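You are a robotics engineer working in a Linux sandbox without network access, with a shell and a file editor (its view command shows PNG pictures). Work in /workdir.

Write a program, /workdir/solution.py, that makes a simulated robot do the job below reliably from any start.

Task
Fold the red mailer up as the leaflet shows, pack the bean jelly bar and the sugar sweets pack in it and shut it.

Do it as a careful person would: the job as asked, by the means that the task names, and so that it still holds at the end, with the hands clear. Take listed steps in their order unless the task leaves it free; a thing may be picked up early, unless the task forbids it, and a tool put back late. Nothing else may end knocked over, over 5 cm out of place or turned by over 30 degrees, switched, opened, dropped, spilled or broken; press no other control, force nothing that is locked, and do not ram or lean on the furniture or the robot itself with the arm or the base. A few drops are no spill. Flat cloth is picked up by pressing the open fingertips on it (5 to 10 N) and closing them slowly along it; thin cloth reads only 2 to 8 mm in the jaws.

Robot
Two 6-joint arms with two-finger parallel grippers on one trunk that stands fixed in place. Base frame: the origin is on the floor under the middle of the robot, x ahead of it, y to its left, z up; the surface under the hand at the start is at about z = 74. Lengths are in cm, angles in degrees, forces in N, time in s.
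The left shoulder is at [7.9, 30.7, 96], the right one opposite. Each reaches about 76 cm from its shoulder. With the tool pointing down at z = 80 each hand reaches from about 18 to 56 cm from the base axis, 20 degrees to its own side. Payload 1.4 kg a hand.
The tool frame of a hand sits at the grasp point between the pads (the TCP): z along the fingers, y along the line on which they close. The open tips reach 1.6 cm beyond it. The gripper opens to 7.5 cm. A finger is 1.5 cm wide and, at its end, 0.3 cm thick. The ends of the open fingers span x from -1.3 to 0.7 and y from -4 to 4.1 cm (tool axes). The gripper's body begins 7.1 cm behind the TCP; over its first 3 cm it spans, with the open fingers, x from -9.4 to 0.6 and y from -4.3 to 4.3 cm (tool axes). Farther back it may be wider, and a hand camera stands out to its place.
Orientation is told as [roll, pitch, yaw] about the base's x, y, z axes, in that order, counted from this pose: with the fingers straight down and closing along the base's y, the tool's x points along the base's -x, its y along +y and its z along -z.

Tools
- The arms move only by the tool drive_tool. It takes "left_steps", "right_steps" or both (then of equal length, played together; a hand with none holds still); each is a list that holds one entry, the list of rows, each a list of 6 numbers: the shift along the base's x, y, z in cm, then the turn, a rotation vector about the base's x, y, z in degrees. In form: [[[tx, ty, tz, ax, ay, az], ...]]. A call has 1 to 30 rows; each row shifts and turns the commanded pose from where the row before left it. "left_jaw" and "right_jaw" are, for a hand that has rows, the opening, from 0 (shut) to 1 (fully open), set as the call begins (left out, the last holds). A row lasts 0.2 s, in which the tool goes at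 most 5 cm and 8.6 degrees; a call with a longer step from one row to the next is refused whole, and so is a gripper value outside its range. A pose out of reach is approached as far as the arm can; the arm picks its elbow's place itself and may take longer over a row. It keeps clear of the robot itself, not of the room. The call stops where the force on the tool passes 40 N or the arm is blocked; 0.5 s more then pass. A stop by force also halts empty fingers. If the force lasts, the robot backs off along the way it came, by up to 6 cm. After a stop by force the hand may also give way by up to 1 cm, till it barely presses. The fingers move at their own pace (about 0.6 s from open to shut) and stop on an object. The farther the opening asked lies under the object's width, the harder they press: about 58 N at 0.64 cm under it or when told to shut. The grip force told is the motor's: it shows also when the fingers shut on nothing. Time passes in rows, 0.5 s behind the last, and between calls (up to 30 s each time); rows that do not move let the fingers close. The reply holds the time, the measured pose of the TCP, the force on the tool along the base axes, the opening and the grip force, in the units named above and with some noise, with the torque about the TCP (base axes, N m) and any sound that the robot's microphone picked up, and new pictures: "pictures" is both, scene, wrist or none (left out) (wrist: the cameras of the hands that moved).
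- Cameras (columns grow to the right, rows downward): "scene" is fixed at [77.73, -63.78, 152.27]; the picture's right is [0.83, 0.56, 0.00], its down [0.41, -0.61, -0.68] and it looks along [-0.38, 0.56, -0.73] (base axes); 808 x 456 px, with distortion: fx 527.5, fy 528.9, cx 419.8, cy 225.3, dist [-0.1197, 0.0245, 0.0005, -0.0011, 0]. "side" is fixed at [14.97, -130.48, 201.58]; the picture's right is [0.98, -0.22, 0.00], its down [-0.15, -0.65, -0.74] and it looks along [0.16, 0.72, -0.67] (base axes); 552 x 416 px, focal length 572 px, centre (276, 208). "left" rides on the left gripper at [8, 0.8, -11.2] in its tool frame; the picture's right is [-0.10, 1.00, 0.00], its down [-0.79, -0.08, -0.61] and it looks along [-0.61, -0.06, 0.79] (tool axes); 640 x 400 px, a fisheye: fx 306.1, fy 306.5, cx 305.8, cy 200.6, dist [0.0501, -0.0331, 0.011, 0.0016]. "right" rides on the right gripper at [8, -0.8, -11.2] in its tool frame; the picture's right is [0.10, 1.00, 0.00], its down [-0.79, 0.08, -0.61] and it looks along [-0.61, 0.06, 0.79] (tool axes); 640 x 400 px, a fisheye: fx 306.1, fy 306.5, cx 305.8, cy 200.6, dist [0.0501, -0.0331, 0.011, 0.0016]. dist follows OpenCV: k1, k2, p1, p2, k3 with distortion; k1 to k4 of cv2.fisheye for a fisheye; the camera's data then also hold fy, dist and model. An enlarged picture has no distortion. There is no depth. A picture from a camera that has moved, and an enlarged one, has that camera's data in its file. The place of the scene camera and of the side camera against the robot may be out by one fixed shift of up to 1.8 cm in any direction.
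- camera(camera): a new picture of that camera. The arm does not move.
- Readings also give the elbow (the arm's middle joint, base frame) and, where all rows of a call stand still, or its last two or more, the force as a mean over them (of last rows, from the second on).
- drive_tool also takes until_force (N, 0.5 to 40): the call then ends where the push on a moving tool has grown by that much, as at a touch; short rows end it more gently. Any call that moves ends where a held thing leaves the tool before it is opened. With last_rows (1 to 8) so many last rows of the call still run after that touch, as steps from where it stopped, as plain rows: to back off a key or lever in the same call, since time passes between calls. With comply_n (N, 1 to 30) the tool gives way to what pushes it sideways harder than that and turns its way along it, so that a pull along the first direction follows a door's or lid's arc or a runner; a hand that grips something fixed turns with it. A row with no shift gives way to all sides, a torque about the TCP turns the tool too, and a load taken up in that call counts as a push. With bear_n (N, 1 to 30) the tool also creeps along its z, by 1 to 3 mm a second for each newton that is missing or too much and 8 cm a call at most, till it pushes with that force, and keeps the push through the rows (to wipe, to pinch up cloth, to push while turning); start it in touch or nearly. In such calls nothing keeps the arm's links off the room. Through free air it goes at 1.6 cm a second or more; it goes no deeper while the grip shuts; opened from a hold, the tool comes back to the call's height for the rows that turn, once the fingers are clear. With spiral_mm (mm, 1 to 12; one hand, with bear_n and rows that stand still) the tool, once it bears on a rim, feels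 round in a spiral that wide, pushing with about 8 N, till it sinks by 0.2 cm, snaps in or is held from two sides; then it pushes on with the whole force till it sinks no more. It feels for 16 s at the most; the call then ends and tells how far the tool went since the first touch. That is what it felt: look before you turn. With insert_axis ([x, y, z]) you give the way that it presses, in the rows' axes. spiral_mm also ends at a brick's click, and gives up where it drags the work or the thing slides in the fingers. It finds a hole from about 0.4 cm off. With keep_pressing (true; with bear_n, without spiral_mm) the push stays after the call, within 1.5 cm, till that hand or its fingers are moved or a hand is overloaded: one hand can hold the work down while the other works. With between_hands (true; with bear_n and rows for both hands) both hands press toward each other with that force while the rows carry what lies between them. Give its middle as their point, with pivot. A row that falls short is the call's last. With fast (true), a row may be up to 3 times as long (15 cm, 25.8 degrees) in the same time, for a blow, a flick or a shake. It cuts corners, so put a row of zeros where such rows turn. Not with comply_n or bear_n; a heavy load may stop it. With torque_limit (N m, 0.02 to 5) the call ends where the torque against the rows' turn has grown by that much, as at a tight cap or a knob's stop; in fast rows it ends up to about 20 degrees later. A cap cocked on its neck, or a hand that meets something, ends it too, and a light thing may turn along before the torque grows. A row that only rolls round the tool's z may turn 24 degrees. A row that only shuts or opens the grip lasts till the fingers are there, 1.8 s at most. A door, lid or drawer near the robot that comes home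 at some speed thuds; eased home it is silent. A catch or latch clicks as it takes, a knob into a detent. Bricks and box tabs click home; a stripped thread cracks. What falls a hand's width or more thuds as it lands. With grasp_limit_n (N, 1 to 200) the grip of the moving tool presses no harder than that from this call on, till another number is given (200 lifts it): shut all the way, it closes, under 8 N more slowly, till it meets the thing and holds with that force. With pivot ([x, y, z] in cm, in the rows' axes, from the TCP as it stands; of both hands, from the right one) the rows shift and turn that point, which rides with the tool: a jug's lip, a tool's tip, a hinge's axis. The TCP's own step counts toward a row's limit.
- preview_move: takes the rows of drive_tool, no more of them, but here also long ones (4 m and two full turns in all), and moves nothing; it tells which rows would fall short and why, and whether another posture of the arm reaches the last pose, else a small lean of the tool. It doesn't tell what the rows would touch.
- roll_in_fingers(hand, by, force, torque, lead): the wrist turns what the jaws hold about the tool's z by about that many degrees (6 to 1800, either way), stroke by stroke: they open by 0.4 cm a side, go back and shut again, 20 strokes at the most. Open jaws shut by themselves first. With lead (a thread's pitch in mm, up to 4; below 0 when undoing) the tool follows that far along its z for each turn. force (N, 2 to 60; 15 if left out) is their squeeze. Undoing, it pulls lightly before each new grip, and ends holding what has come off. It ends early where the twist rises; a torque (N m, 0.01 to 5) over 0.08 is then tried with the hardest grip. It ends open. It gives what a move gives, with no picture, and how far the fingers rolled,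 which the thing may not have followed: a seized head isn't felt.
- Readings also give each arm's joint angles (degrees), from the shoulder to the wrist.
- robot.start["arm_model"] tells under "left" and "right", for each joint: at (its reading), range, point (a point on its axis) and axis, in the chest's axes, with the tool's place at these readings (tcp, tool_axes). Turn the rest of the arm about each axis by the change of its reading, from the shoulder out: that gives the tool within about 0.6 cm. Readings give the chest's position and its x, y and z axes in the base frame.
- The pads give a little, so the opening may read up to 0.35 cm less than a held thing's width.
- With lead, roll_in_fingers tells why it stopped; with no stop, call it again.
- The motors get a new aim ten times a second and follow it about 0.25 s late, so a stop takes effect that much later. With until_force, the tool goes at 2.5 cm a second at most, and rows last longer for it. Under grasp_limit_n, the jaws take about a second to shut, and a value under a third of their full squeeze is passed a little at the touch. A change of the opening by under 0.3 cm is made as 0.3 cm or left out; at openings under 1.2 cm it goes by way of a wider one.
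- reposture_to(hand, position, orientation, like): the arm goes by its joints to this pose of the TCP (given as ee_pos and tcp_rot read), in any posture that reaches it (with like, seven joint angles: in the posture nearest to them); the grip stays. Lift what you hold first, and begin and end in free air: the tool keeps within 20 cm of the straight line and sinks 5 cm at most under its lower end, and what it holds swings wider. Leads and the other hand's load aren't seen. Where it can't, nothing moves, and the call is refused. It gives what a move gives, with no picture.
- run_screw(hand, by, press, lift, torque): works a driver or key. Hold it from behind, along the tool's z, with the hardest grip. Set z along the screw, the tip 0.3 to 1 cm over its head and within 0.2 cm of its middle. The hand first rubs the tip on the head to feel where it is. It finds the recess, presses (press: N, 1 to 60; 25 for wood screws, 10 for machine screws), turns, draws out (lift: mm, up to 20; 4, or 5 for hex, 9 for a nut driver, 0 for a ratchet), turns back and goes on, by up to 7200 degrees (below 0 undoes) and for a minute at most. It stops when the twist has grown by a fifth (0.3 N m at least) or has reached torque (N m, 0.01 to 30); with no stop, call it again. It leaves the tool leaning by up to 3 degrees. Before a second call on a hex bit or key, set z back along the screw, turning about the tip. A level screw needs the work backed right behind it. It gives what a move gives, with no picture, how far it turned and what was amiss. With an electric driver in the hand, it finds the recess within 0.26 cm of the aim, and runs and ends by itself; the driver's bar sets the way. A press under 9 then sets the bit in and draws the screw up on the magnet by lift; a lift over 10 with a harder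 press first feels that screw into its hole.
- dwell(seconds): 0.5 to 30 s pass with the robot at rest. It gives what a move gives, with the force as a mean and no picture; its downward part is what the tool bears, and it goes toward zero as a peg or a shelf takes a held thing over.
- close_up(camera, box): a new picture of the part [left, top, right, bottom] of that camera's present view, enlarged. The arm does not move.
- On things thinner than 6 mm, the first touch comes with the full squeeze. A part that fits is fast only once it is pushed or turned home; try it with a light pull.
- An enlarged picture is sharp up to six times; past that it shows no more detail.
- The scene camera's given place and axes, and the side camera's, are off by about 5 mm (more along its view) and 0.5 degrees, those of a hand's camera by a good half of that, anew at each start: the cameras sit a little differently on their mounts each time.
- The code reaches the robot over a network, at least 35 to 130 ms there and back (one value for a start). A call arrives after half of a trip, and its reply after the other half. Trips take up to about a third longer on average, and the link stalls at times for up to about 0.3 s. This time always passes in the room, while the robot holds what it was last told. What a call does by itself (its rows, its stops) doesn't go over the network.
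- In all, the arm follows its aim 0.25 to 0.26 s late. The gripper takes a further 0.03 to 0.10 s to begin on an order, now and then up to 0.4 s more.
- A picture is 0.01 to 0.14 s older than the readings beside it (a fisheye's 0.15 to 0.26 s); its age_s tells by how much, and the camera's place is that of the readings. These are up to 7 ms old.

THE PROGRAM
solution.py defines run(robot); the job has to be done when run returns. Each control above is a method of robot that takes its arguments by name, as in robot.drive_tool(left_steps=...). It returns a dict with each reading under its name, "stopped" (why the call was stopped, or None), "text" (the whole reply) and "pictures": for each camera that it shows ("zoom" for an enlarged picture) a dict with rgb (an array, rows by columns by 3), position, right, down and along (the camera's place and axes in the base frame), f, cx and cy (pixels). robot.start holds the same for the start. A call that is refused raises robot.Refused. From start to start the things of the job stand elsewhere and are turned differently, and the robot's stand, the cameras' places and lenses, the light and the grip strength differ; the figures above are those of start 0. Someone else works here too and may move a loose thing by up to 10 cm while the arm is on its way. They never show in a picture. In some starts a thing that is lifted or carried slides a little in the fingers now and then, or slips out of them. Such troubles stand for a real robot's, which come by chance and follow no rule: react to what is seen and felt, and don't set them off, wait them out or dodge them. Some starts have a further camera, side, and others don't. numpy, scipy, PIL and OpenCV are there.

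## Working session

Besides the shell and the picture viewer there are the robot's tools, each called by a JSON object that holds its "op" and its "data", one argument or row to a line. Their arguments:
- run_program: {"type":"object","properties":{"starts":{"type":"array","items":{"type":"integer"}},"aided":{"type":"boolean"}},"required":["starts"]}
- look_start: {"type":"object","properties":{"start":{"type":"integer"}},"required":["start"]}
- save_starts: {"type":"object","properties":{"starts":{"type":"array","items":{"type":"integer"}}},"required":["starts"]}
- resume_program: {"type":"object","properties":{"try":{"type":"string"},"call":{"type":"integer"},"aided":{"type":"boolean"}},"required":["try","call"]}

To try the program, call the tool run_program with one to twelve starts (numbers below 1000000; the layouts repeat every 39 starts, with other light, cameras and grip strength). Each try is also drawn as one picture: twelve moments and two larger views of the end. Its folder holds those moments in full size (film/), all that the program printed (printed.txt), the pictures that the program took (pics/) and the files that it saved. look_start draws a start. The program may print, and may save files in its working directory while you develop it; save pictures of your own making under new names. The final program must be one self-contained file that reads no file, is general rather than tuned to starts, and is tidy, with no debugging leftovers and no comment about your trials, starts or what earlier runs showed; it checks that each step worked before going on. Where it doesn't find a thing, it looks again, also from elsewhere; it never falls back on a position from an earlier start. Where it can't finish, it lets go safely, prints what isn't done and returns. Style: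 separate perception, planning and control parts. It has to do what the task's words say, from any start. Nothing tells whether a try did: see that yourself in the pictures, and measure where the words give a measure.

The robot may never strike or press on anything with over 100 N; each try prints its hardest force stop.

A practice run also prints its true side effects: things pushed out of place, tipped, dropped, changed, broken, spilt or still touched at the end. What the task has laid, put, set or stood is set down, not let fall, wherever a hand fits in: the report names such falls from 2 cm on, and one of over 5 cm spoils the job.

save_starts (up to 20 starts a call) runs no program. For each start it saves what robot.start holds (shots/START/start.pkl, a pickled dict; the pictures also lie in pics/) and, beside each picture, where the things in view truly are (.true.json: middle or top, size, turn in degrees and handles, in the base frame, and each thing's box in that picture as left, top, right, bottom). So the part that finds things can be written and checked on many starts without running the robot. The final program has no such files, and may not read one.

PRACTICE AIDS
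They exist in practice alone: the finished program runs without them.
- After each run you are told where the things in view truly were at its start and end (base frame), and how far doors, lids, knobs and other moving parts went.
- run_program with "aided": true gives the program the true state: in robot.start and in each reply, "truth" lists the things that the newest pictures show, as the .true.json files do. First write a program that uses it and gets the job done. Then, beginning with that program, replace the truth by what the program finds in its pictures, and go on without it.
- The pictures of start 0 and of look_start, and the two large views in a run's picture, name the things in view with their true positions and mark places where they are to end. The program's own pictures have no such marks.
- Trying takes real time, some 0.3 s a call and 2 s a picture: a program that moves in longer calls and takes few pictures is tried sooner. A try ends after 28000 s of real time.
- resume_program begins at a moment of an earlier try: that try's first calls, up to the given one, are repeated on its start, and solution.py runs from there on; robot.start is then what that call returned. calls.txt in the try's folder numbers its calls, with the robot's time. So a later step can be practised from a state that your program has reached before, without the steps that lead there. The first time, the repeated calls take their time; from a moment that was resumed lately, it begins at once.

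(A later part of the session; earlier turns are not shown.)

```bash
cd /workdir/dev; cat f_plan.py | head -270
```

```text
# ----------------------------------------------------------------------------
# Planning: goals and routes. They are written for the right hand in the
# mailer's frame and mirrored for the left one. Moments are in N cm.
# ----------------------------------------------------------------------------
WANTED_ROOM = 2.5
OPENING = 7.5
DRAG_FORCE, DRAG_PLAY, DRAG_NEAREST = 8.0, 2.5, 26.5
GRASP = vec(0.0, 0.0, 0.0)
BALL, BALL_RADIUS = vec(0.0, 0.0, 1.15), 0.45
NOTHING = (0.0, 0.0, 0.0)
FRONTWARD = (0.0, -1.0, 0.0)
CREASE_SET = (0.0, 20.0, 34.0, 100.0, 170.0), (0.0, 5.0, 14.0, 54.0, 90.0)
YIELD = {"front": 44.0, "back": 44.0, "lid": 40.0, "tuck": 38.0, "side": 22.0, "wing": 13.0, "ear": 12.0}
OTHER = {"left": "right", "right": "left"}

TURNING_SPOT, PIVOT, TURNING_ROOM = vec(36.5, 0.0, TABLE + CARD), vec(0.0, 5.7, CARD), 63.5
BLANK_POSE = on_table(39.6, -6.7, 57.0)
LOWERING_POSE = on_table(34.0, -9.0, 35.0)
BENDING_POSE = on_table(36.0, 0.0, -55.0)
TRAY_POSE = on_table(40.0, 0.0, 0.0)
SHUTTING_POSE = on_table(39.0, -2.0, 30.0)


class Goal:
    """A true pose of the tool, and the force and moment that a point of the tool is to give there."""

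    def __init__(self, pose, force=NOTHING, point=TIP, moment=NOTHING):
        self.pose, self.point = pose, point
        self.force, self.moment = np.asarray(force, float), np.asarray(moment, float)

    def shifted(self, shift):
        return Goal(frame(None, shift) @ self.pose, point=self.point)

    def raised(self, height):
        return self.shifted(height * EZ)

    def drawn_back(self, distance):
        return self.shifted(-distance * self.pose[:3, 2])

    def giving(self, force=NOTHING, moment=NOTHING, point=None):
        return Goal(self.pose, force, self.point if point is None else point, moment)

    def from_behind(self, distance):
        return [self.drawn_back(distance), self]


class Stage:
    """The frame of the mailer or of one of its panels, with x towards one hand's own side."""

    def __init__(self, pose, side):
        self.sign = -MIRROR[side]
        self.axes, self.origin = pose[:3, :3] * [self.sign, 1.0, 1.0], pose[:3, 3]

    def goal(self, place, along, camera, point=TIP, force=NOTHING):
        """The goal that brings a point of the tool to a place, with its fingers and its camera in given directions."""
        R = tool_axes(self.axes @ along, self.axes @ camera)
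        point = point * [1.0, self.sign, 1.0]
        return Goal(frame(R, self.origin + self.axes @ place - R @ point), self.axes @ force, point)


def hovering(side, place, yaw, lean=0.0, towards=0.0):
    """The left hand at a place, turned, and with its fingers leaning towards a heading; mirrored for the right."""
    m = MIRROR[side]
    R = rotvec(lean * vec(sind(m * towards), -cosd(m * towards), 0.0)) @ rotvec(m * yaw * EZ) @ TOOL_DOWN
    return Goal(frame(R, vec(*place) * (1.0, m, 1.0)))


def parked(side):
    return hovering(side, (30.0, 32.0, 97.0), -50.0, 22.0, -60.0)


def tuning_views(side):
    return [hovering(side, *view) for view in (
        ((28, 14, 90), -30), ((35, 8, 87), -100, 20, -90), ((42, 10, 88), -75, 35, -10),
        ((38, 2, 86), 20, 30, -60), ((30, 5, 85), 30, 10, 60), ((30, 20, 86), -40, 25, -120))]


def lookouts(side):
    return [hovering(side, *view) for view in (
        ((46, 36, 100), 10, 25, 10), ((48, 22, 102), -10, 30, 0), ((33, 44, 98), 20), ((38, 16, 104), -20))]


class Room:
    """What one arm has to keep clear of: the table, the mailer, other things, the trunk and the other arm."""

    def __init__(self, estimate, side, gap, other, obstacles):
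        self.side, self.gap, self.other, self.obstacles = side, gap, other, obstacles
        self.estimate, self.frames = estimate, estimate.frames()

    def at(self, tool):
        balls = robot_balls(self.side, tool, self.gap)
        return min(card_gap(balls, self.frames, PANELS), trunk_gap(balls), ball_gap(balls, self.other) / 2,
                   np.min(balls[:, 2] - balls[:, 3]) - TABLE, self.estimate.joints_for(self.side, tool)[1] / 2 + 1.0,
                   *(box_gap(balls, low, high) for low, high in self.obstacles))

    def shortfall(self, poses, worst):
        """By how much a way along joint paths comes nearer to things than is wanted, or than its ends are."""
        q = [backward(self.side, pose)[0] for pose in poses]
        path = [forward(self.side, a + (b - a) * s)[0] for a, b in zip(q, q[1:])
                for s in np.linspace(0, 1, 3 + int(np.abs(b - a).max() / 5))]
        ends = [(self.at(pose), pose[:3, 3]) for pose in (poses[0], poses[-1])]
        short = 0.0
        for tool in path:
            wanted = min(WANTED_ROOM, *(room + 0.25 * np.linalg.norm(tool[:3, 3] - p) for room, p in ends))
            short = max(short, wanted - self.at(tool))
            if short >= worst:
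                break
        return short

    def way(self, start, goal):
        random = np.random.default_rng(0)
        best, least = [], self.shortfall([start, goal.pose], np.inf)
        for attempt in range(150):
            if least < 0.2 + 0.005 * attempt:
                break
            shares = [random.uniform(0.2, 0.8)] if attempt % 3 == 0 else random.uniform((0, 0.6), (0.4, 1))
            vias = []
            for share in shares:
                via = blend(blend(start, goal.pose, share), parked(self.side).pose, random.uniform(0, 1) ** 2)
                shift = random.normal((0.0, MIRROR[self.side], 1.5), 1.0) * (1.5 + attempt / 40)
                vias.append(frame(None, shift) @ via)
            short = self.shortfall([start, *vias, goal.pose], least)
            if short < least:
                best, least = vias, short
        return [Goal(via) for via in best] + [goal]


def slack_of(estimate, side, goals):
    """The degrees that the joints have to spare at some goals; less where the hand comes near the trunk."""
    return min(min(estimate.joints_for(side, goal.pose)[1], 4.0 * trunk_gap(robot_balls(side, goal.pose, OPENING)))
               for goal in goals)


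def pose_error(pose, target):
    """How far, and by how many degrees, a pose on the table is off a target."""
    return np.linalg.norm(pose[:2, 3] - target[:2, 3]), abs(wrap(heading(pose[:3, 0]) - heading(target[:3, 0])))


# -- the things to pack
def nearer_hand(pose):
    return "left" if pose[1, 3] > 0.0 else "right"


def in_the_way(item, pose, blank):
    """Whether an item lies where the blank is going to be drawn, turned and folded."""
    points = item.outline(pose)
    if np.min(np.hypot(points[:, 0] - 38.5, points[:, 1])) < 32.0:
        return True
    centres = drag_centres(blank)
    return any(np.min(beyond_panel(name, apply(inverse(blank), points - centre + centres[0]))) < 2.0
               for centre in centres for name in NAMES)


def spot_aside(item, side, blank):
    """A place for an item, lengthwise before a shoulder and clear of the blank."""
    spots = [flat_pose(x, y * MIRROR[side], TABLE, 180.0 * (side == "right"))
             for y in (39.0, 43.0, 47.0) for x in (44.0, 49.0, 39.0)]
    return next((spot for spot in spots if not in_the_way(item, spot, blank)), spots[-2])


def item_grip(pose, side, lean):
    return Stage(pose, side).goal((0.0, 0.0, 0.45), (-lean, 0.0, -1.0), EX)


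def best_grip(estimate, side, pose, most):
    """The item's pose, or its pose turned end for end, and the lean at which it is reached best; None if too far."""
    best, merit = None, -np.inf
    for turned in (pose, nudged(pose, 0.0, 0.0, 180.0)):
        for lean in np.arange(0.0, most, 0.15):
            goal = item_grip(turned, side, lean)
            slack = slack_of(estimate, side, goal.from_behind(5.0))
            room = card_gap(robot_balls(side, goal.pose, OPENING)[FINGERS.stop:], estimate.frames(), PANELS)
            worth = min(slack, 12.0) + 3.0 * min(room, WANTED_ROOM) - lean
            if slack > 5.0 and worth > merit:
                best, merit = (turned, lean), worth
    return best


def rake_route(estimate, side, item, pose):
    """The open fingertips set down behind an item that is too far to grip, and draw it nearer."""
    centre, across = pose[:3, 3], pose[:3, 1]
    inward = across * np.sign(across @ (ARM_ROOT[side] - centre))
    routes = []
    for lean in (0.3, 0.5, 0.7, 0.9, 1.1):
        R = tool_axes(-lean * inward - EZ, inward)
        behind = centre - inward * (item.size[1] / 2 + 1.3 + 1.6 * lean) + 0.7 * EZ
        goal = Goal(frame(R, behind - R @ TIP))
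        routes.append([goal.shifted(4.0 * EZ + 2.0 * inward), goal.raised(2.0), goal,
                       goal.shifted(10.0 * inward).giving(1.5 * inward), goal.shifted(9.0 * inward),
                       goal.shifted(9.0 * inward + 5.0 * EZ)])
    return max(routes, key=lambda route: min(slack_of(estimate, side, route), 8.0))


def bed_in_tray(pose, item, landing=False):
    """Where an item is laid, or first comes down. The bar goes under the upright lid, so its hand leans forward."""
    y, tilt = (3.8, 24.0) if item is BAR else (-2.4, -1.0) if landing else (-0.8, 3.0)
    return pose @ frame(None, (0.0, y, CARD)) @ turn_about(vec(0.0, -item.size[1] / 2, 0.0), EX * tilt)


def packing_route(pose, side, item, lean):
    """Low beside the tray, up, over its side wall, down, and back, which leaves room for the tuck flap in front."""
    goal, stage = item_grip(bed_in_tray(pose, item, True), side, lean), Stage(pose, side)
    shifts = (22.0, -4.0, 1.5), (21.0, -4.0, 7.8), (0.0, -4.0, 7.8), (0.0, -2.8 * (item is BAR), 7.2), (0.0, 0.0, 0.6)
    return ([goal.shifted(stage.axes @ shift) for shift in shifts]
            + [item_grip(bed_in_tray(pose, item), side, lean).raised(0.6)])


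# -- the flat blank
def drag_centres(pose):
    """The way of the blank's pivot to the turning spot; it first comes nearer, away from what stands behind it."""
    start = apply(pose, PIVOT)
    nearer = start - EX * np.clip(apply(pose, OUTLINE)[:, 0].max() - TURNING_ROOM, 0.0, 20.0)
    return [*np.linspace(start, nearer, 3, endpoint=False), *np.linspace(nearer, TURNING_SPOT, 6)]


def drag_stroke(pose, target):
    """Places of the blank's pivot and turns about it for the next stroke towards a target pose."""
    start, end = apply(pose, PIVOT), apply(target, PIVOT)
    turn = wrap(heading(target[:3, 0]) - heading(pose[:3, 0]))
    turn += np.clip(turn, -DRAG_PLAY, DRAG_PLAY)
    shares = np.linspace(0.0, 1.0, 9)
    if abs(turn) > 25.0 and np.linalg.norm(start - TURNING_SPOT) > 3.0:
        return drag_centres(pose), 0.0 * shares
    if abs(turn) > 62.0:
        return list(np.linspace(start, TURNING_SPOT, 9)), np.sign(turn) * 60.0 * (shares - 0.5)
    return [start + (end - start) * max(2.0 * s - 1.0, 0.0) for s in shares], turn * (shares - 0.5)


def lined_up(pose, target):
    shift, turn = pose_error(pose, target)
    return shift < 2.0 and turn < 4.5


def nearer_beam(pose, target):
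    """How much nearer to the robot's beam the blank's side flap will rise than it would at a target pose."""
    here, there = (apply(panel_frames(p, {"floor": 28.0})["innerL"], (-INNER_END, -6.05, 0.0)) for p in (pose, target))
    return there[0] - here[0]


def drag_route(estimate, side, centres, turns):
    """Shut fingertips press on the blank, as far from its pivot as there is card and room, and take it along."""
    arms = [MIRROR[side] * (rotvec(EZ * turn) @ EY) for turn in turns]
    radii = np.arange(19.0, 5.0, -1.0)
    flat = apply(inverse(estimate.pose), centres[0] + np.outer(radii, arms[0]))
    on_card = np.min([beyond_panel(name, flat) for name in NAMES], axis=0) < -1.3
    clear = np.min([centre[0] + radii * arm[0] for centre, arm in zip(centres, arms)], axis=0) > DRAG_NEAREST
    radius = radii[np.argmax(2 * on_card + clear)]
    spots = [centre + radius * arm for centre, arm in zip(centres, arms)]
    pulls = [0.6 * DRAG_FORCE * unit(b - a) for a, b in zip(spots, spots[1:])]
    routes = []
    for lean in (0.3, 0.5, 0.7):
        goals = [Stage(flat_pose(*spot, -90.0), side).goal(NOTHING, (-lean, lean - 0.2, -1.0), (0.8, -0.6, 0.0))
                 for spot in spots]
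        routes.append([goals[0], goals[0].giving(-DRAG_FORCE * EZ)]
                      + [goal.giving(pull - DRAG_FORCE * EZ) for goal, pull in zip(goals, pulls[:1] + pulls)])
    return max(routes, key=lambda route: min(slack_of(estimate, side, route), 10.0))


# -- creases
def set_after(angle):
    """The angle that a crease springs back to from a bend."""
    return float(np.interp(angle, *CREASE_SET))


def strain(angle, rest):
    """The share of its yield moment that a crease gives at an angle."""
    bend = max(float(np.interp(rest, *CREASE_SET[::-1])), rest + 20.0)
    return float(np.clip((angle - rest) / (bend - rest), 0.0, 1.0))
```

```bash
cd /workdir/dev; sed -n 271,520p f_plan.py
```

```text
def named(side, name):
    """The true name of a panel that the right hand's plans name so."""
    return name[:-1] + {"L": "R", "R": "L"}[name[-1]] if side == "left" and name[-1] in "LR" else name


def own_frames(side, angles, **changes):
    """The panels in the mailer's frame as the right hand's plans see them."""
    return panel_frames(np.eye(4), {**{named(side, name): angle for name, angle in angles.items()}, **changes})


class Flap:
    """A flap that is taken up by its free edge with the outer pad of the open hand."""

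    def __init__(self, stage, hinge, outward, length, strength, camera, gap):
        self.stage, self.hinge, self.outward, self.camera = stage, vec(*hinge), outward, camera
        self.length, self.load, self.gap = length, strength / length, gap

    def goal(self, angle, lean, depth=0.0, inward=0.0, upward=0.0, short=0.0):
        """The tip on the edge, or on the face at a depth from the edge."""
        along = -sind(lean) * self.outward - cosd(lean) * EZ
        place = self.hinge + (self.length - depth) * (cosd(angle) * self.outward + sind(angle) * EZ)
        pad = TIP + EY * self.gap / 2 * np.sign(np.cross(along, self.camera) @ self.outward)
        return self.stage.goal(place + short * self.outward, along, self.camera, pad,
                               upward * EZ - inward * self.outward)

    def pushed(self, angle, lean, depth, across, along):
        """A goal with forces across the flap and along it towards its crease."""
        return self.goal(angle, lean, depth, along * cosd(angle) + across * sind(angle),
                         across * cosd(angle) - along * sind(angle))

    def catch(self, squeeze, lean):
        """Press on the table and slide against the flat edge."""
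        return [self.goal(0, lean, 0, 0, -6, 1.2), self.goal(0, lean, 0, 2, -6), self.goal(0, lean, 0, squeeze + 1, -5)]

    def lift(self, squeeze, lean, top):
        """Take the edge up by friction, pushing along the card all the way."""
        return [self.pushed(a, lean, 0, 0.3 + self.load * strain(a, 0.0), squeeze * np.interp(a, (30, 60), (1.0, 0.5)))
                for a in np.linspace(0.0, top, 8)]

    def wedge(self):
        """The hand leans far out and brings its tip in under the raised edge, just above the table."""
        return [self.goal(0.0, 45.0, depth).raised(z) for depth, z in ((-2.0, 4.0), (-2.0, 0.65), (3.0, 0.65))]

    def leaned_on(self, angle, load=1.0):
        """The tip on the flap's face; past upright it pushes so that the card does not slide on the table."""
        along = np.interp(angle, (90.0, 120.0), (0.0, 2.5)) * np.tan(np.radians(165.0 - max(angle, 120.0)))
        depth = np.interp(angle, (90.0, 140.0), (3.0, 2.2))
        return self.pushed(angle, np.interp(angle, (90.0, 120.0), (45.0, 42.0)), depth, 2.6 * load, along * load)


class Push:
    """The shut fingertips take a flap round its crease, pressing on a spot of its outer face."""

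    def __init__(self, hinge, spot, strength, keys, touched=None):
        """Keys are rows of (angle, lean in x, lean in y, bearing of the hand's camera)."""
        self.hinge, self.spot, self.keys, self.touched = hinge, vec(*spot, 0.0), np.array(keys), touched or hinge
        panel = PANELS[hinge]
        self.force = strength / np.linalg.norm(np.cross(self.spot - panel.point, panel.axis))

    def goal(self, pose, side, angles, angle, load=0.0):
        flap = own_frames(side, angles, **{self.hinge: angle})[self.touched]
        x, y, bearing = (np.interp(angle, self.keys[:, 0], self.keys[:, k]) for k in (1, 2, 3))
        along = vec(x, y, -1.0)
        overhang = np.tan(np.arcsin(np.clip(-unit(along) @ flap[:3, 2], 0.0, 0.7)))
        place = apply(flap, self.spot - (BALL_RADIUS + 2.3 * overhang) * EZ)
        return Stage(pose, side).goal(place, along, (sind(bearing), -cosd(bearing), 0.0), BALL,
                                      load * self.force * flap[:3, 2])


# -- holds that keep the mailer in place
def hold_on_back_wall(pose, side):
    return Stage(pose, side).goal((4.0, 12.0, CARD), (-0.8, -0.68, -1.0), (1.0, -0.14, 0.0))


def hold_on_floor(pose, side):
    return Stage(pose, side).goal((4.15, -0.8, CARD), (-0.15, 0.42, -1.0), (-0.36, -0.93, 0.0))


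def hold_on_lid(pose, side, angles, **changes):
    """The grip on the tuck flap from the side, with the jaws upright however far the lid leans back."""
    place = apply(own_frames(side, angles, **changes)["tuck"], (5.0, TUCK_END - 2.2, CARD / 2))
    return Stage(pose, side).goal(place, (-1.7, -0.03, -1.0), EX, GRASP)


def hold_behind(pose, side):
    """The fingertips on the table as a stop behind the back wall."""
    return Stage(pose, side).goal((3.0, HALF_DEPTH + 0.8, 0.0), (-0.8, -0.35, -1.0), EX)


# -- front wall, back wall and ears
EAR_PUSH = {
    "front": Push("front_earR", (14.9, -9.8), YIELD["ear"],
                  [(-15, -0.1, 0.35, -62), (70, -0.7, 0.31, -48), (156, -1.04, -0.05, -55)]),
    "back": Push("back_earR", (14.9, 9.8), YIELD["ear"],
                 [(-15, -0.9, -0.07, -33), (70, -1.0, 0.1, -62), (156, -1.0, 0.65, -80)])}
WALL_PUSH = {
    "front": Push("front", (9.0, -11.6), 16.0, [(40, -0.5, 0.35, 90), (100, -0.5, 0.2, 90)]),
    "back": Push("back", (12.7, 16.6), 14.0, [(48, -1.5, 0.25, -75), (75, -0.9, 0.05, -45)], "wingR")}


def floor_flap(pose, side, front=0.0):
    """The floor and the front wall as one flap."""
    length = np.hypot(2 * HALF_DEPTH + WALL * cosd(front), WALL * sind(front))
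    return Flap(Stage(pose, side), (2.6, HALF_DEPTH, 0.0), -EY, length, YIELD["back"], -EX, OPENING)


def front_grip(pose, side, floor, front, load=0.0):
    """The grip on the front wall. Under load it bears the back crease on the table while the front one bends."""
    wall = panel_frames(pose, {"floor": floor, "front": front})["front"]
    goal = Stage(wall, side).goal((3.2, -10.9, CARD / 2), EY, EX, GRASP)
    foot = apply(inverse(goal.pose) @ pose, PANELS["back"].point)
    return goal.giving(-load * YIELD["front"] / (2 * HALF_DEPTH * cosd(min(floor, 60.0))) * EZ, point=foot)


def within_reach(floor, front):
    """Angles that put the grip on the front wall at the same place, with the hand no steeper than the arm allows."""
    excess = max(floor + front - 80.0, 0.0) * (floor > 20.0)
    return floor + 0.32 * excess, front - 1.32 * excess


def lowering_route(pose, side, floor, front):
    """The raised floor is brought down by its front wall, which stays upright, so that the lid comes up."""
    lifted, lowered = frame(None, 0.4 * EZ) @ pose, frame(None, 0.4 * EZ) @ LOWERING_POSE
    route = [front_grip(blend(lifted, lowered, s), side, *within_reach(floor + (52.0 - floor) * s, front))
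             for s in (0.0, 0.25, 0.5, 0.75, 1.0)]
    return route + [front_grip(LOWERING_POSE, side, 52.0 * (1.0 - s), max(10.0 + 80.0 * s, front), 1.0)
                    for s in (0.1, 0.25, 0.5, 0.75, 1.0)]


def sliding_route(start, end, side, front, load):
    return [front_grip(blend(start, end, s), side, 0.0, front, load) for s in (0.25, 0.5, 0.75, 1.0)]


# -- side walls
def side_flap(pose, side):
    return Flap(Stage(pose, side), (HALF_WIDTH, -1.0, 0.0), EX, INNER_END - HALF_WIDTH, YIELD["side"], FRONTWARD, 3.6)


def curling_route(pose, side):
    """From the lifted edge the pad bends the inner wall up a little more, then lets it down."""
    pad = TIP - EY * side_flap(pose, side).gap / 2
    return [Stage(pose, side).goal((x, -1.0, z), (-sind(lean), 0.0, -cosd(lean)), FRONTWARD, pad, force)
            for x, z, lean, force in ((22.0, 5.2, 18.0, (-5.5, 0.0, -2.5)), (20.8, 5.8, 24.0, (-4.5, 0.0, -3.0)),
                                      (23.0, 4.5, 30.0, NOTHING), (25.3, 2.5, 35.0, NOTHING))]


def under_side(pose, side, x, z, force=NOTHING):
    """The outer fingertip at a place under the side flap, the hand leaning far out."""
    return Stage(pose, side).goal((x, -1.0, z), (-1.15, 0.15, -1.0), FRONTWARD, TIP - EY * OPENING / 2, force)


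def raise_side(pose, side, outer, rim, load):
    flap = panel_frames(np.eye(4), {"outerR": outer, "rimR": rim + 8.0 * load})
    x, _, z = apply(flap["innerR"], (INNER_X + 1.4, 0.0, 0.0))
    return under_side(pose, side, x, z, 2.8 * load * flap["outerR"][:3, 2])


def roll_over(pose, side, outer, rim, inner, reach, lean, force=NOTHING, gap=OPENING):
    """The inner fingertip turns the inner wall over while the other finger comes to back the outer wall."""
    frames = panel_frames(np.eye(4), {"outerR": outer, "rimR": rim, "innerR": inner})
    spot = apply(frames["innerR"], (INNER_X + reach, -1.0, 0.0))
    thickness = np.interp(outer + rim + inner, (150.0, 200.0), (0.3, 0.0))
    corner = 0.5 * np.interp(outer + rim + inner, (100.0, 150.0, 210.0, 260.0), (0.0, 1.0, 1.0, 0.0))
    point = TIP + vec(corner, gap / 2 + thickness, 0.0)
    return Stage(pose, side).goal(spot, (-sind(lean), 0.55, -cosd(lean)), FRONTWARD, point, force)


def rolling_routes(pose, side, outer, rim, inner):
    """The goals that push a raised side upright, and the goals, with their gaps, that bend it over the ears."""
    if rim + inner > 85.0:
        return ([behind_side(pose, side, a, 55.0, OPENING, push)
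                 for a, push in ((outer - 12.0, 0.0), (max(outer, 70.0), 2.5), (89.0, 4.5))],
                [(behind_side(pose, side, 90.0, lean, gap, 4.5), gap) for lean, gap in ((35.0, 5.2), (12.0, 3.6))])
    up = [roll_over(pose, side, a, rim + b, inner + b / 3, 4.3, lean, (-push, 0.0, 0.0)) for a, b, lean, push in (
        (outer - 7.0, 0, 45, 0.0), (max(outer, 60.0), 4, 45, 1.0), (75, 6, 45, 1.2), (85, 8, 40, 1.2))]
    return up, [(roll_over(pose, side, a, max(b, rim + 8.0), max(c, inner + 3.0), reach, lean, (-x, 0.0, -z), gap), gap)
                for a, b, c, reach, lean, x, z, gap in (
                    (87, 0, 0, 3.5, 30, 2.0, 0.8, OPENING), (90, 45, 11, 3.4, 15, 2.8, 3.2, OPENING),
                    (90, 68, 13, 3.2, 5, 2.0, 4.3, OPENING), (90, 85, 15, 3.0, 0, 1.2, 5.0, 5.7),
                    (90, 90, 28, 2.8, 0, 0.7, 5.5, 3.8))]


def behind_side(pose, side, outer, lean, gap, push):
    """The outer fingertip on the outer wall of a side that is doubled already, with the inner one above it."""
    wall = panel_frames(np.eye(4), {"outerR": outer})["outerR"]
    return Stage(pose, side).goal(apply(wall, (HALF_WIDTH + 4.3, -0.6, 0.0)), (-sind(lean), 0.55, -cosd(lean)),
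                                  FRONTWARD, TIP - EY * gap / 2, push * wall[:3, 2])


def straddle(pose, side, z, gap=0.9, down=0.0):
    """The fingers on both sides of a side wall, the outer one along its face, with their tips at a height."""
    place = (HALF_WIDTH + CARD / 2 - gap / 2, -0.8, z)
    return Stage(pose, side).goal(place, (0.0, 0.45, -1.0), FRONTWARD, TIP + 0.5 * EX, -down * EZ)


# -- the lid
WING_PUSH = Push("wingR", (13.7, 19.6), YIELD["wing"],
                 [(-15, -2.0, -0.05, -47), (80, -1.5, 0.3, -27), (168, -0.3, 1.67, -41)])
TUCK_PUSH = Push("tuck", (1.0, TUCK_Y + 3.5), YIELD["tuck"], [(30, -0.25, 0.4, 35), (108, -0.37, 1.2, 70)])
PINCH = 4.7


def tuck_grip(pose, side, angles, load=0.0, **changes):
    """The grip on the tuck flap, never leaning back. Under load it bends the flap and bears down through the lid."""
    angles = {**angles, **changes}
    tuck, tilt = panel_frames(pose, angles)["tuck"], max(92.0 - angles["back"] - angles["lid"] - angles["tuck"], 0.0)
    goal = Stage(tuck, side).goal((3.0, TUCK_END - 2.0, CARD / 2), (-0.95, -cosd(tilt), -sind(tilt)), EX, GRASP)
    crease = apply(inverse(goal.pose) @ tuck, (0.0, TUCK_Y, CARD / 2))
    return goal.giving(pose[:3, :3] @ vec(0.0, 1.2, -4.0) * load, 30.0 * load * pose[:3, 0], crease)


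def tuck_force(flap, tuck, reach, tuck_moment, lid_moment):
    """The force on a spot of the tuck flap that loads its crease and the lid's as told."""
    across, lid = tuck_moment / reach, TUCK_Y - LID_Y
    along = (lid_moment - across * (reach + lid * cosd(tuck))) / (lid * sind(tuck))
    return across * flap[:3, 2] + along * flap[:3, 1]


def on_tuck_face(pose, side, angles, lid, tuck, lid_load):
    """The shut fingertips on the tuck flap draw the lid down."""
    flap = panel_frames(pose, {**angles, "lid": lid, "tuck": tuck})["tuck"]
    force = tuck_force(flap, tuck, 3.5, YIELD["tuck"] * strain(tuck, angles["tuck"]), lid_load * YIELD["lid"])
    return TUCK_PUSH.goal(pose, side, {**angles, "lid": lid}, tuck).giving(force)


def on_tuck_edge(pose, side, angles, lid, tuck, load):
    """The flank of the shut fingers on the tuck flap's edge bends it and leaves the lid as it is."""
    flap = own_frames(side, angles, lid=lid, tuck=tuck)["tuck"]
    return Stage(pose, side).goal(apply(flap, (-2.0, TUCK_END, 0.0)), (-0.25, -0.05, -1.0), EX, vec(0.0, -0.55, 0.1),
                                  tuck_force(flap, tuck, TUCK_END - TUCK_Y, 26.0 * load, 0.0))


def pinch_tuck(pose, side, angles, lid, tuck, load):
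    """The lower fingertip holds the tuck flap in, with the upper one over the lid."""
    flap, lean = own_frames(side, angles, lid=lid, tuck=tuck)["tuck"], max(lid, 56.0) - 31.0
    force = tuck_force(flap, tuck, 4.0, 26.0 * load, max(lid - angles["lid"], 0.0))
    return Stage(pose, side).goal(apply(flap, (-2.0, TUCK_Y + 4.0, 0.0)), (-0.08, sind(lean), -cosd(lean)), EX,
                                  TIP + EY * PINCH / 2, force)


def on_lid(pose, side, angles, lid, y, down):
    """The upper fingertip presses the lid home while the lower one swings out over the front wall."""
    lean = np.interp(lid, (70.0, 80.0, 90.0), (39.0, 16.0, 4.0))
    return Stage(pose, side).goal(apply(own_frames(side, angles, lid=lid)["lid"], (-2.0, y, 0.0)),
                                  (-0.08, sind(lean), -cosd(lean)), EX, TIP - EY * PINCH / 2,
                                  (0.0, 1.5 * (lid < 80), -down))
```

```bash
cd /workdir/dev; cat e_track.py
```

```text
# ----------------------------------------------------------------------------
# Perception: one estimate holds the errors of the arms and cameras and the
# state of the mailer, and is fitted to the card's edges in the pictures
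# ----------------------------------------------------------------------------
ARM_DOUBT = np.r_[[4.0] * 6, [0.5] * 3, [0.4] * 2, [0.3] * 3, [0.25] * 3]
FIXED_DOUBT = np.r_[[0.5] * 3, [1.0] * 3]
TUNE_AT = {"left": slice(0, 17), "right": slice(17, 34), "scene": slice(34, 40), "side": slice(40, 46)}
TUNES = 46
STATES = TUNES + 3 + len(NAMES)
SHAKE = np.r_[[0.2] * 3, [0.1] * 3]
GRAIN = np.r_[0.4, 0.4, 1.5, [4.0] * len(NAMES)]


def lineage(name):
    return lineage(PANELS[name].parent) + [name] if name else []


def edge_marks(spacing):
    """Points along the cut edges and creases: panel number, place, outward normal."""
    marks = []
    for k, panel in enumerate(PANELS.values()):
        for a, b in zip(panel.outline, np.roll(panel.outline, -1, 0)):
            count = max(1, int(round(np.linalg.norm(b - a) / spacing)))
            t = unit(b - a)
            marks += [[k, *(a + (b - a) * (i + 0.5) / count), t[1], -t[0]] for i in range(count)]
    marks = np.array(marks)
    level = np.zeros((len(marks), 1))
    return marks[:, 0].astype(int), np.hstack([marks[:, 1:3], level + CARD / 2]), np.hstack([marks[:, 3:], level])


def outline_rings(spacing):
    """Panel numbers and places of points that run round each panel."""
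    rings = [[k, *point, CARD / 2] for k, panel in enumerate(PANELS.values())
             for a, b in zip(panel.outline, np.roll(panel.outline, -1, 0))
             for point in np.linspace(a, b, 1 + int(np.linalg.norm(b - a) / spacing), endpoint=False)]
    return np.array(rings)[:, 0].astype(int), np.array(rings)[:, 1:]


MARK_PANEL, MARK_POINT, MARK_NORMAL = edge_marks(0.6)
RING_PANEL, RING_POINT = outline_rings(3.0)
RING_ENDS = np.flatnonzero(np.diff(RING_PANEL)) + 1
CARRIED_BY = np.array([[hinge in lineage(name) for hinge in NAMES] for name in NAMES])


def placed(frames, panels, points):
    """Points of the flat blank where they are now, and the axes of their panels."""
    stack = np.array([frames[name] for name in NAMES])[panels]
    return np.einsum("nij,nj->ni", stack[:, :3, :3], points) + stack[:, :3, 3], stack[:, :3, :3]


def sample(image, pixels):
    """Values of an image at a two-dimensional array of pixels."""
    pixels = pixels.astype(np.float32)
    return cv2.remap(image, pixels[..., 0], pixels[..., 1], cv2.INTER_LINEAR, borderMode=cv2.BORDER_REPLICATE)


class View(Picture):
    """A picture with the readings of its moment and the measures that edges are found in."""

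    def __init__(self, camera, data, reply):
        super().__init__(data)
        self.camera = camera
        self.joints = {side: read_joints(reply, side) for side in SIDES}
        self.gaps = {side: reply[side + "_finger_gap"] for side in SIDES}
        if camera in SIDES:
            self.mount = inverse(read_pose(reply, camera)) @ self.pose
        smooth = cv2.GaussianBlur(self.rgb.astype(np.float32), (0, 0), 0.7)
        red, rest = smooth[..., 0], smooth[..., 1:].max(2)
        self.redness = (red - rest) / (red + rest + 12.0)
        self.shade = np.log(smooth[..., 1] + 8.0)


class Estimate:
    """The mailer's state is a shift and a turn on the table and the angle of each panel."""

    def __init__(self):
        self.tune = np.zeros(TUNES)
        self.pose = on_table(38.0, 0.0, 0.0)
        self.angles = dict.fromkeys(NAMES, 0.0)
        self.filled = False
        self.cov = np.diag(np.r_[ARM_DOUBT, ARM_DOUBT, FIXED_DOUBT, FIXED_DOUBT, 0.1 * GRAIN] ** 2)

    # -- the arms and cameras as they truly stand
    def footing(self, side, tune):
        t = tune[TUNE_AT[side]]
        return frame(None, t[6:9]) @ turn_about(vec(35.0, 0.0, TABLE), vec(t[9], t[10], 0.0))

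    def tool(self, side, joints, tune=None):
        tune = self.tune if tune is None else tune
        return self.footing(side, tune) @ forward(side, joints + tune[TUNE_AT[side]][:6])[0]

    def joints_for(self, side, tool):
        """The joint readings at which the tool truly has this pose, and their slack."""
        q, slack = backward(side, inverse(self.footing(side, self.tune)) @ tool)
        q = q - self.tune[TUNE_AT[side]][:6]
        return q, min(slack, backward(side, forward(side, q)[0])[1], q[2] - FOREARM_BEND - 10.0)

    def eye(self, view, tune=None):
        tune = self.tune if tune is None else tune
        t = tune[TUNE_AT[view.camera]][-6:]
        given = view.mount if view.camera in SIDES else view.pose
        pose = frame(rotvec(t[:3]) @ given[:3, :3], given[:3, 3] + t[3:])
        return self.tool(view.camera, view.joints[view.camera], tune) @ pose if view.camera in SIDES else pose

    def screening_balls(self, view):
        """What may hide the card: the arms, and the things in the tray."""
        balls = [[*apply(self.pose, (x, y, 0.8)), 2.0] for x in np.arange(-6.0, 6.1, 2.0)
                 for y in np.arange(-4.0, 5.0, 2.9) if self.filled]
        for side in SIDES:
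            own = robot_balls(side, self.tool(side, view.joints[side]), view.gaps[side])
            balls.append(own[:HAND.stop - 5] if side == view.camera else own)
        return np.vstack(balls)

    def eye_twists(self, view):
        """Turn (radians) and shift of a camera for a unit of each of its errors."""
        back = inverse(self.eye(view))
        twists = np.zeros((6, TUNES))
        for k in range(TUNES)[TUNE_AT[view.camera]]:
            D = (self.eye(view, self.tune + 0.01 * np.eye(TUNES)[k]) @ back - np.eye(4)) / 0.01
            twists[:, k] = D[2, 1], D[0, 2], D[1, 0], *D[:3, 3]
        return twists

    # -- the mailer
    def frames(self, **changes):
        return panel_frames(self.pose, {**self.angles, **changes})

    def moved(self, step):
        """Pose and angles after a step of the mailer's state."""
        return nudged(self.pose, *step[:3]), {name: self.angles[name] + d for name, d in zip(NAMES, step[3:])}

    def loosen(self, doubts):
        """Admit that the mailer's state may have changed by so much since it was last seen."""
        self.cov[TUNES:, TUNES:] += np.diag(doubts ** 2)

    def forget(self, index, doubt):
        self.cov[TUNES + index, :] = self.cov[:, TUNES + index] = 0.0
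        self.cov[TUNES + index, TUNES + index] = doubt ** 2

    def expect(self, doubt, **angles):
        """Take some panels to stand at new angles, give or take a doubt."""
        for name, angle in angles.items():
            self.angles[name] = angle
            self.forget(3 + NAMES.index(name), doubt)

    def expect_at(self, pose, shift, yaw):
        self.pose = pose
        for index, doubt in enumerate((shift, shift, yaw)):
            self.forget(index, doubt)

    def doubts(self):
        return np.sqrt(np.diag(self.cov)[TUNES:])

    def fit(self, views, step, rounds=7):
        """Fit the state to the card's edges, from a step that is about right; returns the share of edges matched."""
        size = STATES + 6 * len(views)
        prior = np.diag(np.r_[np.zeros(STATES), np.tile(SHAKE, len(views)) ** -2.0])
        prior[:STATES, :STATES] = np.linalg.inv(self.cov)
        spread = np.linalg.inv(prior + np.diag(np.r_[np.zeros(TUNES), GRAIN ** -2.0, np.zeros(size - STATES)]))
        twists = [self.eye_twists(view) for view in views]
        screens = [self.screening_balls(view) for view in views]
        x = np.r_[np.zeros(TUNES), step, np.zeros(size - STATES)]
        for turn in range(rounds):
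            frames = panel_frames(*self.moved(x[TUNES:STATES]))
            rows, offsets, widths = [], [], []
            for k, view in enumerate(views):
                own = slice(STATES + 6 * k, STATES + 6 * k + 6)
                eye = self.eye(view, self.tune + x[:TUNES])
                eye = frame(rotvec(x[own][:3]) @ eye[:3, :3], eye[:3, 3] + x[own][3:])
                edges = Edges(view, eye, frames, screens[k])
                J = np.zeros((len(edges.points), size))
                J[:, :TUNES] = -edges.wrench @ twists[k]
                J[:, TUNES:STATES] = edges.mailer_slopes(self.pose[:3, 3] + (*x[TUNES:TUNES + 2], 0.0), frames)
                J[:, own] = -edges.slopes_about(eye[:3, 3])
                doubt = np.sqrt(np.sum((J @ spread) * J, axis=1))
                width = np.clip(2.5 * doubt, 3.0, 70.0) * 0.55 ** turn + 2.5
                rows.append(J), widths.append(width), offsets.append(edges.search(width))
            J, offset, width = (np.concatenate(part) for part in (rows, offsets, widths))
            found = np.isfinite(offset)
            offset = np.nan_to_num(offset)
            step = np.zeros(size)
            for _ in range(6):
                weight = found / (1 + ((offset - J @ step) / (0.3 * width)) ** 2) ** 2 / (0.4 * width) ** 2
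                information = prior + J.T @ (J * weight[:, None])
                step = np.linalg.solve(information, J.T @ (weight * offset) - prior @ x)
            x += step
        self.pose, self.angles = self.moved(x[TUNES:STATES])
        self.tune = self.tune + x[:TUNES]
        self.cov = np.linalg.inv(information)[:STATES, :STATES]
        return float(np.sum(found & (np.abs(offset - J @ step) < 1.5)) / max(len(found), 30))


class Edges:
    """The card's edges that a camera should see, for one state of the mailer."""

    def __init__(self, view, eye, frames, screens):
        self.view = view
        middle, axes = placed(frames, MARK_PANEL, MARK_POINT)
        outward = np.einsum("nij,nj->ni", axes, MARK_NORMAL)
        face, origin = axes[:, :, 2], eye[:3, 3]
        reach = np.linalg.norm(middle - origin, axis=1)
        rays = (middle - origin) / reach[:, None]
        across = np.cross(rays, np.cross(outward, face))
        across /= np.linalg.norm(across, axis=1)[:, None] + 1e-9
        across *= np.sign(np.sum(across * outward, axis=1))[:, None]
        points = middle + face * (CARD / 2 * np.sign(np.sum(across * face, axis=1)))[:, None]
        pixels = view.project(points, eye)
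        keep = ((pixels > 5).all(1) & (pixels < [view.width - 6, view.height - 6]).all(1)
                & (rays @ eye[:3, 2] > 0.3))
        keep[keep] = ~hidden_by_robot(origin, rays[keep], reach[keep], screens, 0.3)
        index = np.flatnonzero(keep)
        probe = np.maximum(4.0 * reach[index] / view.focal[0], 0.45)[:, None] * across[index]
        inner = middle[index] - 0.1 * outward[index] - origin
        outer = points[index] + probe - origin
        both = np.vstack([inner, outer])
        first, _ = cast_on_card(origin, both / np.linalg.norm(both, axis=1)[:, None], frames)
        seen = first[:len(index)] == MARK_PANEL[index]
        index = index[seen & (first[len(index):] < 0)]
        self.panel, self.points, self.pixels = MARK_PANEL[index], points[index], pixels[index]
        slope = np.stack([view.project(self.points + 0.01 * axis, eye) - self.pixels for axis in np.eye(3)], 2) / 0.01
        along = np.einsum("nij,nj->ni", slope, np.cross(outward, face)[index])
        normal = np.column_stack([along[:, 1], -along[:, 0]]) / (np.linalg.norm(along, axis=1)[:, None] + 1e-9)
        self.normal = normal * np.sign(np.einsum("ni,nij,nj->n", normal, slope, across[index]))[:, None]
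        push = np.einsum("ni,nij->nj", self.normal, slope)
        self.wrench = np.hstack([np.cross(self.points, push), push])

    def slopes_about(self, centre):
        """Pixels that each edge moves for a degree about each axis through a point, and for a cm along it."""
        push = self.wrench[:, 3:]
        return np.hstack([np.radians(np.cross(self.points - centre, push)), push])

    def mailer_slopes(self, origin, frames):
        columns = [self.slopes_about(origin)[:, [3, 4, 2]]]
        for k, (name, panel) in enumerate(PANELS.items()):
            axis, point = frames[name][:3, :3] @ panel.axis, apply(frames[name], panel.point)
            turn = np.radians(self.wrench @ np.r_[axis, np.cross(point, axis)])
            columns.append((turn * CARRIED_BY[self.panel, k])[:, None])
        return np.hstack(columns)

    def search(self, width):
        """How far along its normal each edge lies in the picture (nan: not found)."""
        if not len(width):
            return np.zeros(0)
        half = np.ceil(width.max()) + 3.0
        s = np.arange(-half, half + 0.1, 0.5)
        lines = self.pixels[:, None] + s[None, :, None] * self.normal[:, None]
        red, shade = sample(self.view.redness, lines), sample(self.view.shade, lines)
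        inside, outside = red[:, :-12], red[:, 12:]
        likely = (inside > 0.25) & (inside - outside > 0.17) & (shade[:, 12:] - shade[:, :-12] > 0.1)
        steep = shade[:, 7:-5] - shade[:, 5:-7] + red[:, 5:-7] - red[:, 7:-5]
        s = s[6:-6]
        score = steep * likely * np.exp(-0.5 * (s / width[:, None]) ** 2) * (np.abs(s) <= width[:, None])
        best = np.clip(score.argmax(1), 1, len(s) - 2)
        rows = np.arange(len(best))
        a, b, c = (steep[rows, best + k] for k in (-1, 0, 1))
        fine = np.clip(0.25 * (a - c) / np.minimum(a - 2 * b + c, -1e-6), -0.25, 0.25)
        return np.where(score.max(1) > 0.03, s[best] + fine, np.nan)


class Silhouettes:
    """The red of some views, coarsely, to try states of the mailer against: +1 red, -1 not red, 0 hidden."""
    SHRINK = 4

    def __init__(self, estimate, views):
        self.estimate, self.views = estimate, views
        self.eyes = [estimate.eye(view) for view in views]
        self.signs = [self.sign_map(view, eye) for view, eye in zip(views, self.eyes)]

    def sign_map(self, view, eye):
        size = view.width // self.SHRINK, view.height // self.SHRINK
        cropped = view.redness[:size[1] * self.SHRINK, :size[0] * self.SHRINK]
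        red = cv2.resize(np.clip((cropped - 0.27) / 0.06, -1.0, 1.0), size, interpolation=cv2.INTER_AREA)
        grid = np.stack(np.meshgrid(np.arange(size[0]), np.arange(size[1])), -1)
        rays = view.rays((grid + 0.5) * self.SHRINK - 0.5) @ eye[:3, :3].T
        screens = self.estimate.screening_balls(view)
        hidden = hidden_by_robot(eye[:3, 3], rays, np.full(len(rays), 300.0), screens, 0.3).reshape(red.shape)
        return np.where(hidden, np.maximum(red, 0.0), red)

    def covered(self, points):
        """The signs of each view that an outline covers."""
        for view, eye, signs in zip(self.views, self.eyes, self.signs):
            pixels = (view.project(points, eye) + 0.5) / self.SHRINK - 0.5
            mask = np.zeros(signs.shape, np.uint8)
            for ring in np.split(np.round(np.clip(pixels, -1e3, 1e3) * 16).astype(np.int32), RING_ENDS):
                cv2.fillPoly(mask, [ring], 1, shift=4)
            yield signs[mask > 0]

    def outline(self, step):
        return placed(panel_frames(*self.estimate.moved(step)), RING_PANEL, RING_POINT)[0]

    def score(self, points):
        return float(sum(signs.sum() for signs in self.covered(points)))

    def misfit(self):
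        """The share of the estimated outline that shows no card."""
        signs = np.concatenate(list(self.covered(self.outline(0.0 * GRAIN))))
        return float((np.sum(signs < -0.5) + 50.0) / (np.sum(np.abs(signs) > 0.5) + 50.0))

    def climb(self, step, doubts):
        """The best step of the mailer's state near a given one, changing one value at a time; and its score."""
        home, best = step, self.score(self.outline(step))
        free = np.flatnonzero(doubts > 0.7 * GRAIN)
        for spans in (np.linspace(-2.5, 2.5, 11), (-1.0, -0.5, -0.2, 0.2, 0.5, 1.0), (-0.3, -0.1, 0.1, 0.3)):
            for k in free:
                for other in step + np.outer(spans, np.eye(len(step))[k] * doubts[k]):
                    score = self.score(self.outline(other)) - 8.0 * np.sum(((other - home) / doubts) ** 2)
                    if score > best:
                        step, best = other, score
        return step, best

    def search(self, reach, turn):
        """The best place of the mailer on a grid about where it is thought to be."""
        pose = self.estimate.pose
        shape = apply(inverse(pose), self.outline(0.0 * GRAIN))
        places = [(x, y, yaw) for x in np.arange(-reach[0], reach[0] + 0.1, 4.0)
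                  for y in np.arange(-reach[1], reach[1] + 0.1, 4.0) for yaw in np.arange(-turn, turn + 0.1, 15.0)]
        best = max(places, key=lambda place: self.score(apply(nudged(pose, *place), shape)))
        return np.r_[best, np.zeros(len(NAMES))]


# ----------------------------------------------------------------------------
# Perception of the things to pack: their sketches are matched in a view from above
# ----------------------------------------------------------------------------
TABLE_GREY = 190.0


def colour_measures(rgb):
    """Brightness and two colour contrasts, in which light and colour cast are mere offsets."""
    red, green, blue = np.log(rgb.astype(np.float32) + 12.0).transpose(2, 0, 1)
    return np.dstack([green, 2.0 * (red - green), 2.0 * (blue - green)])


def sketch_of(item, yaw, cell):
    """An item's print, turned, as a template with no mean, and the part of the template that counts."""
    half = int(np.ceil((np.hypot(*item.size[:2]) / 2 + 0.8) / cell))
    ticks = (np.arange(3 * (2 * half + 1)) - 3 * half - 1) * cell / 3
    x, y = (np.stack(np.meshgrid(ticks, ticks), -1) @ rotvec(EZ * yaw)[:2, :2]).transpose(2, 0, 1)
    rgb = np.full((*x.shape, 3), TABLE_GREY, np.float32)
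    for shape, colour in item.sketch:
        if len(shape) == 3:
            rgb[np.hypot(x - shape[0], y - shape[1]) < shape[2]] = colour
        else:
            rgb[(x > shape[0]) & (y > shape[1]) & (x < shape[2]) & (y < shape[3])] = colour
    counts = ((np.abs(x) < item.size[0] / 2 + 0.3) & (np.abs(y) < item.size[1] / 2 + 0.1))[1::3, 1::3]
    template = colour_measures(cv2.GaussianBlur(rgb, (0, 0), 0.3 * 3 / cell)[1::3, 1::3])
    template = (template - template[counts].mean(0)) * counts[..., None]
    return template / np.linalg.norm(template), counts.astype(np.float32)


def match_sketch(item, top, yaws, cell):
    """The best (likeness, column, row, yaw) of an item's print in a view from above."""
    found = []
    for yaw in yaws:
        template, counts = sketch_of(item, yaw, cell)
        sums, squares = cv2.filter2D(top, -1, counts), cv2.filter2D(np.sum(top ** 2, axis=2), -1, counts)
        spread = squares - np.sum(sums ** 2, axis=2) / counts.sum()
        overlap = sum(cv2.filter2D(top[..., k], -1, template[..., k]) for k in range(3))
        likeness = overlap / np.sqrt(np.maximum(spread, 0.0) + 0.003 * counts.sum())
        row, column = np.unravel_index(likeness.argmax(), likeness.shape)
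        found.append((float(likeness[row, column]), column, row, yaw))
    return max(found)


def find_item(item, estimate, view, centre, reach):
    """How like the item the best place within reach of a centre is, and the item's pose there."""
    eye, yaws = estimate.eye(view), np.arange(0.0, 360.0, 10.0)
    for cell in (0.4, 0.1):
        fine = cell / 2
        ticks = np.arange(-reach - 8.0, reach + 8.0, fine)
        grid = np.stack(np.meshgrid(centre[0] + ticks, centre[1] + ticks, [TABLE + item.size[2]]), -1)[:, :, 0]
        pixels = view.project(grid, eye)
        rgb = sample(view.rgb, pixels).astype(np.float32)
        rgb[((pixels < 0) | (pixels > [view.width - 1, view.height - 1])).any(2)] = TABLE_GREY
        top = colour_measures(cv2.GaussianBlur(rgb, (0, 0), 0.3 / fine)[::2, ::2])
        likeness, column, row, yaw = match_sketch(item, top, yaws, cell)
        centre, reach, yaws = grid[2 * row, 2 * column], 1.0, yaw + np.arange(-7.5, 7.6, 1.5)
    return likeness, flat_pose(centre[0], centre[1], TABLE, yaw)
```

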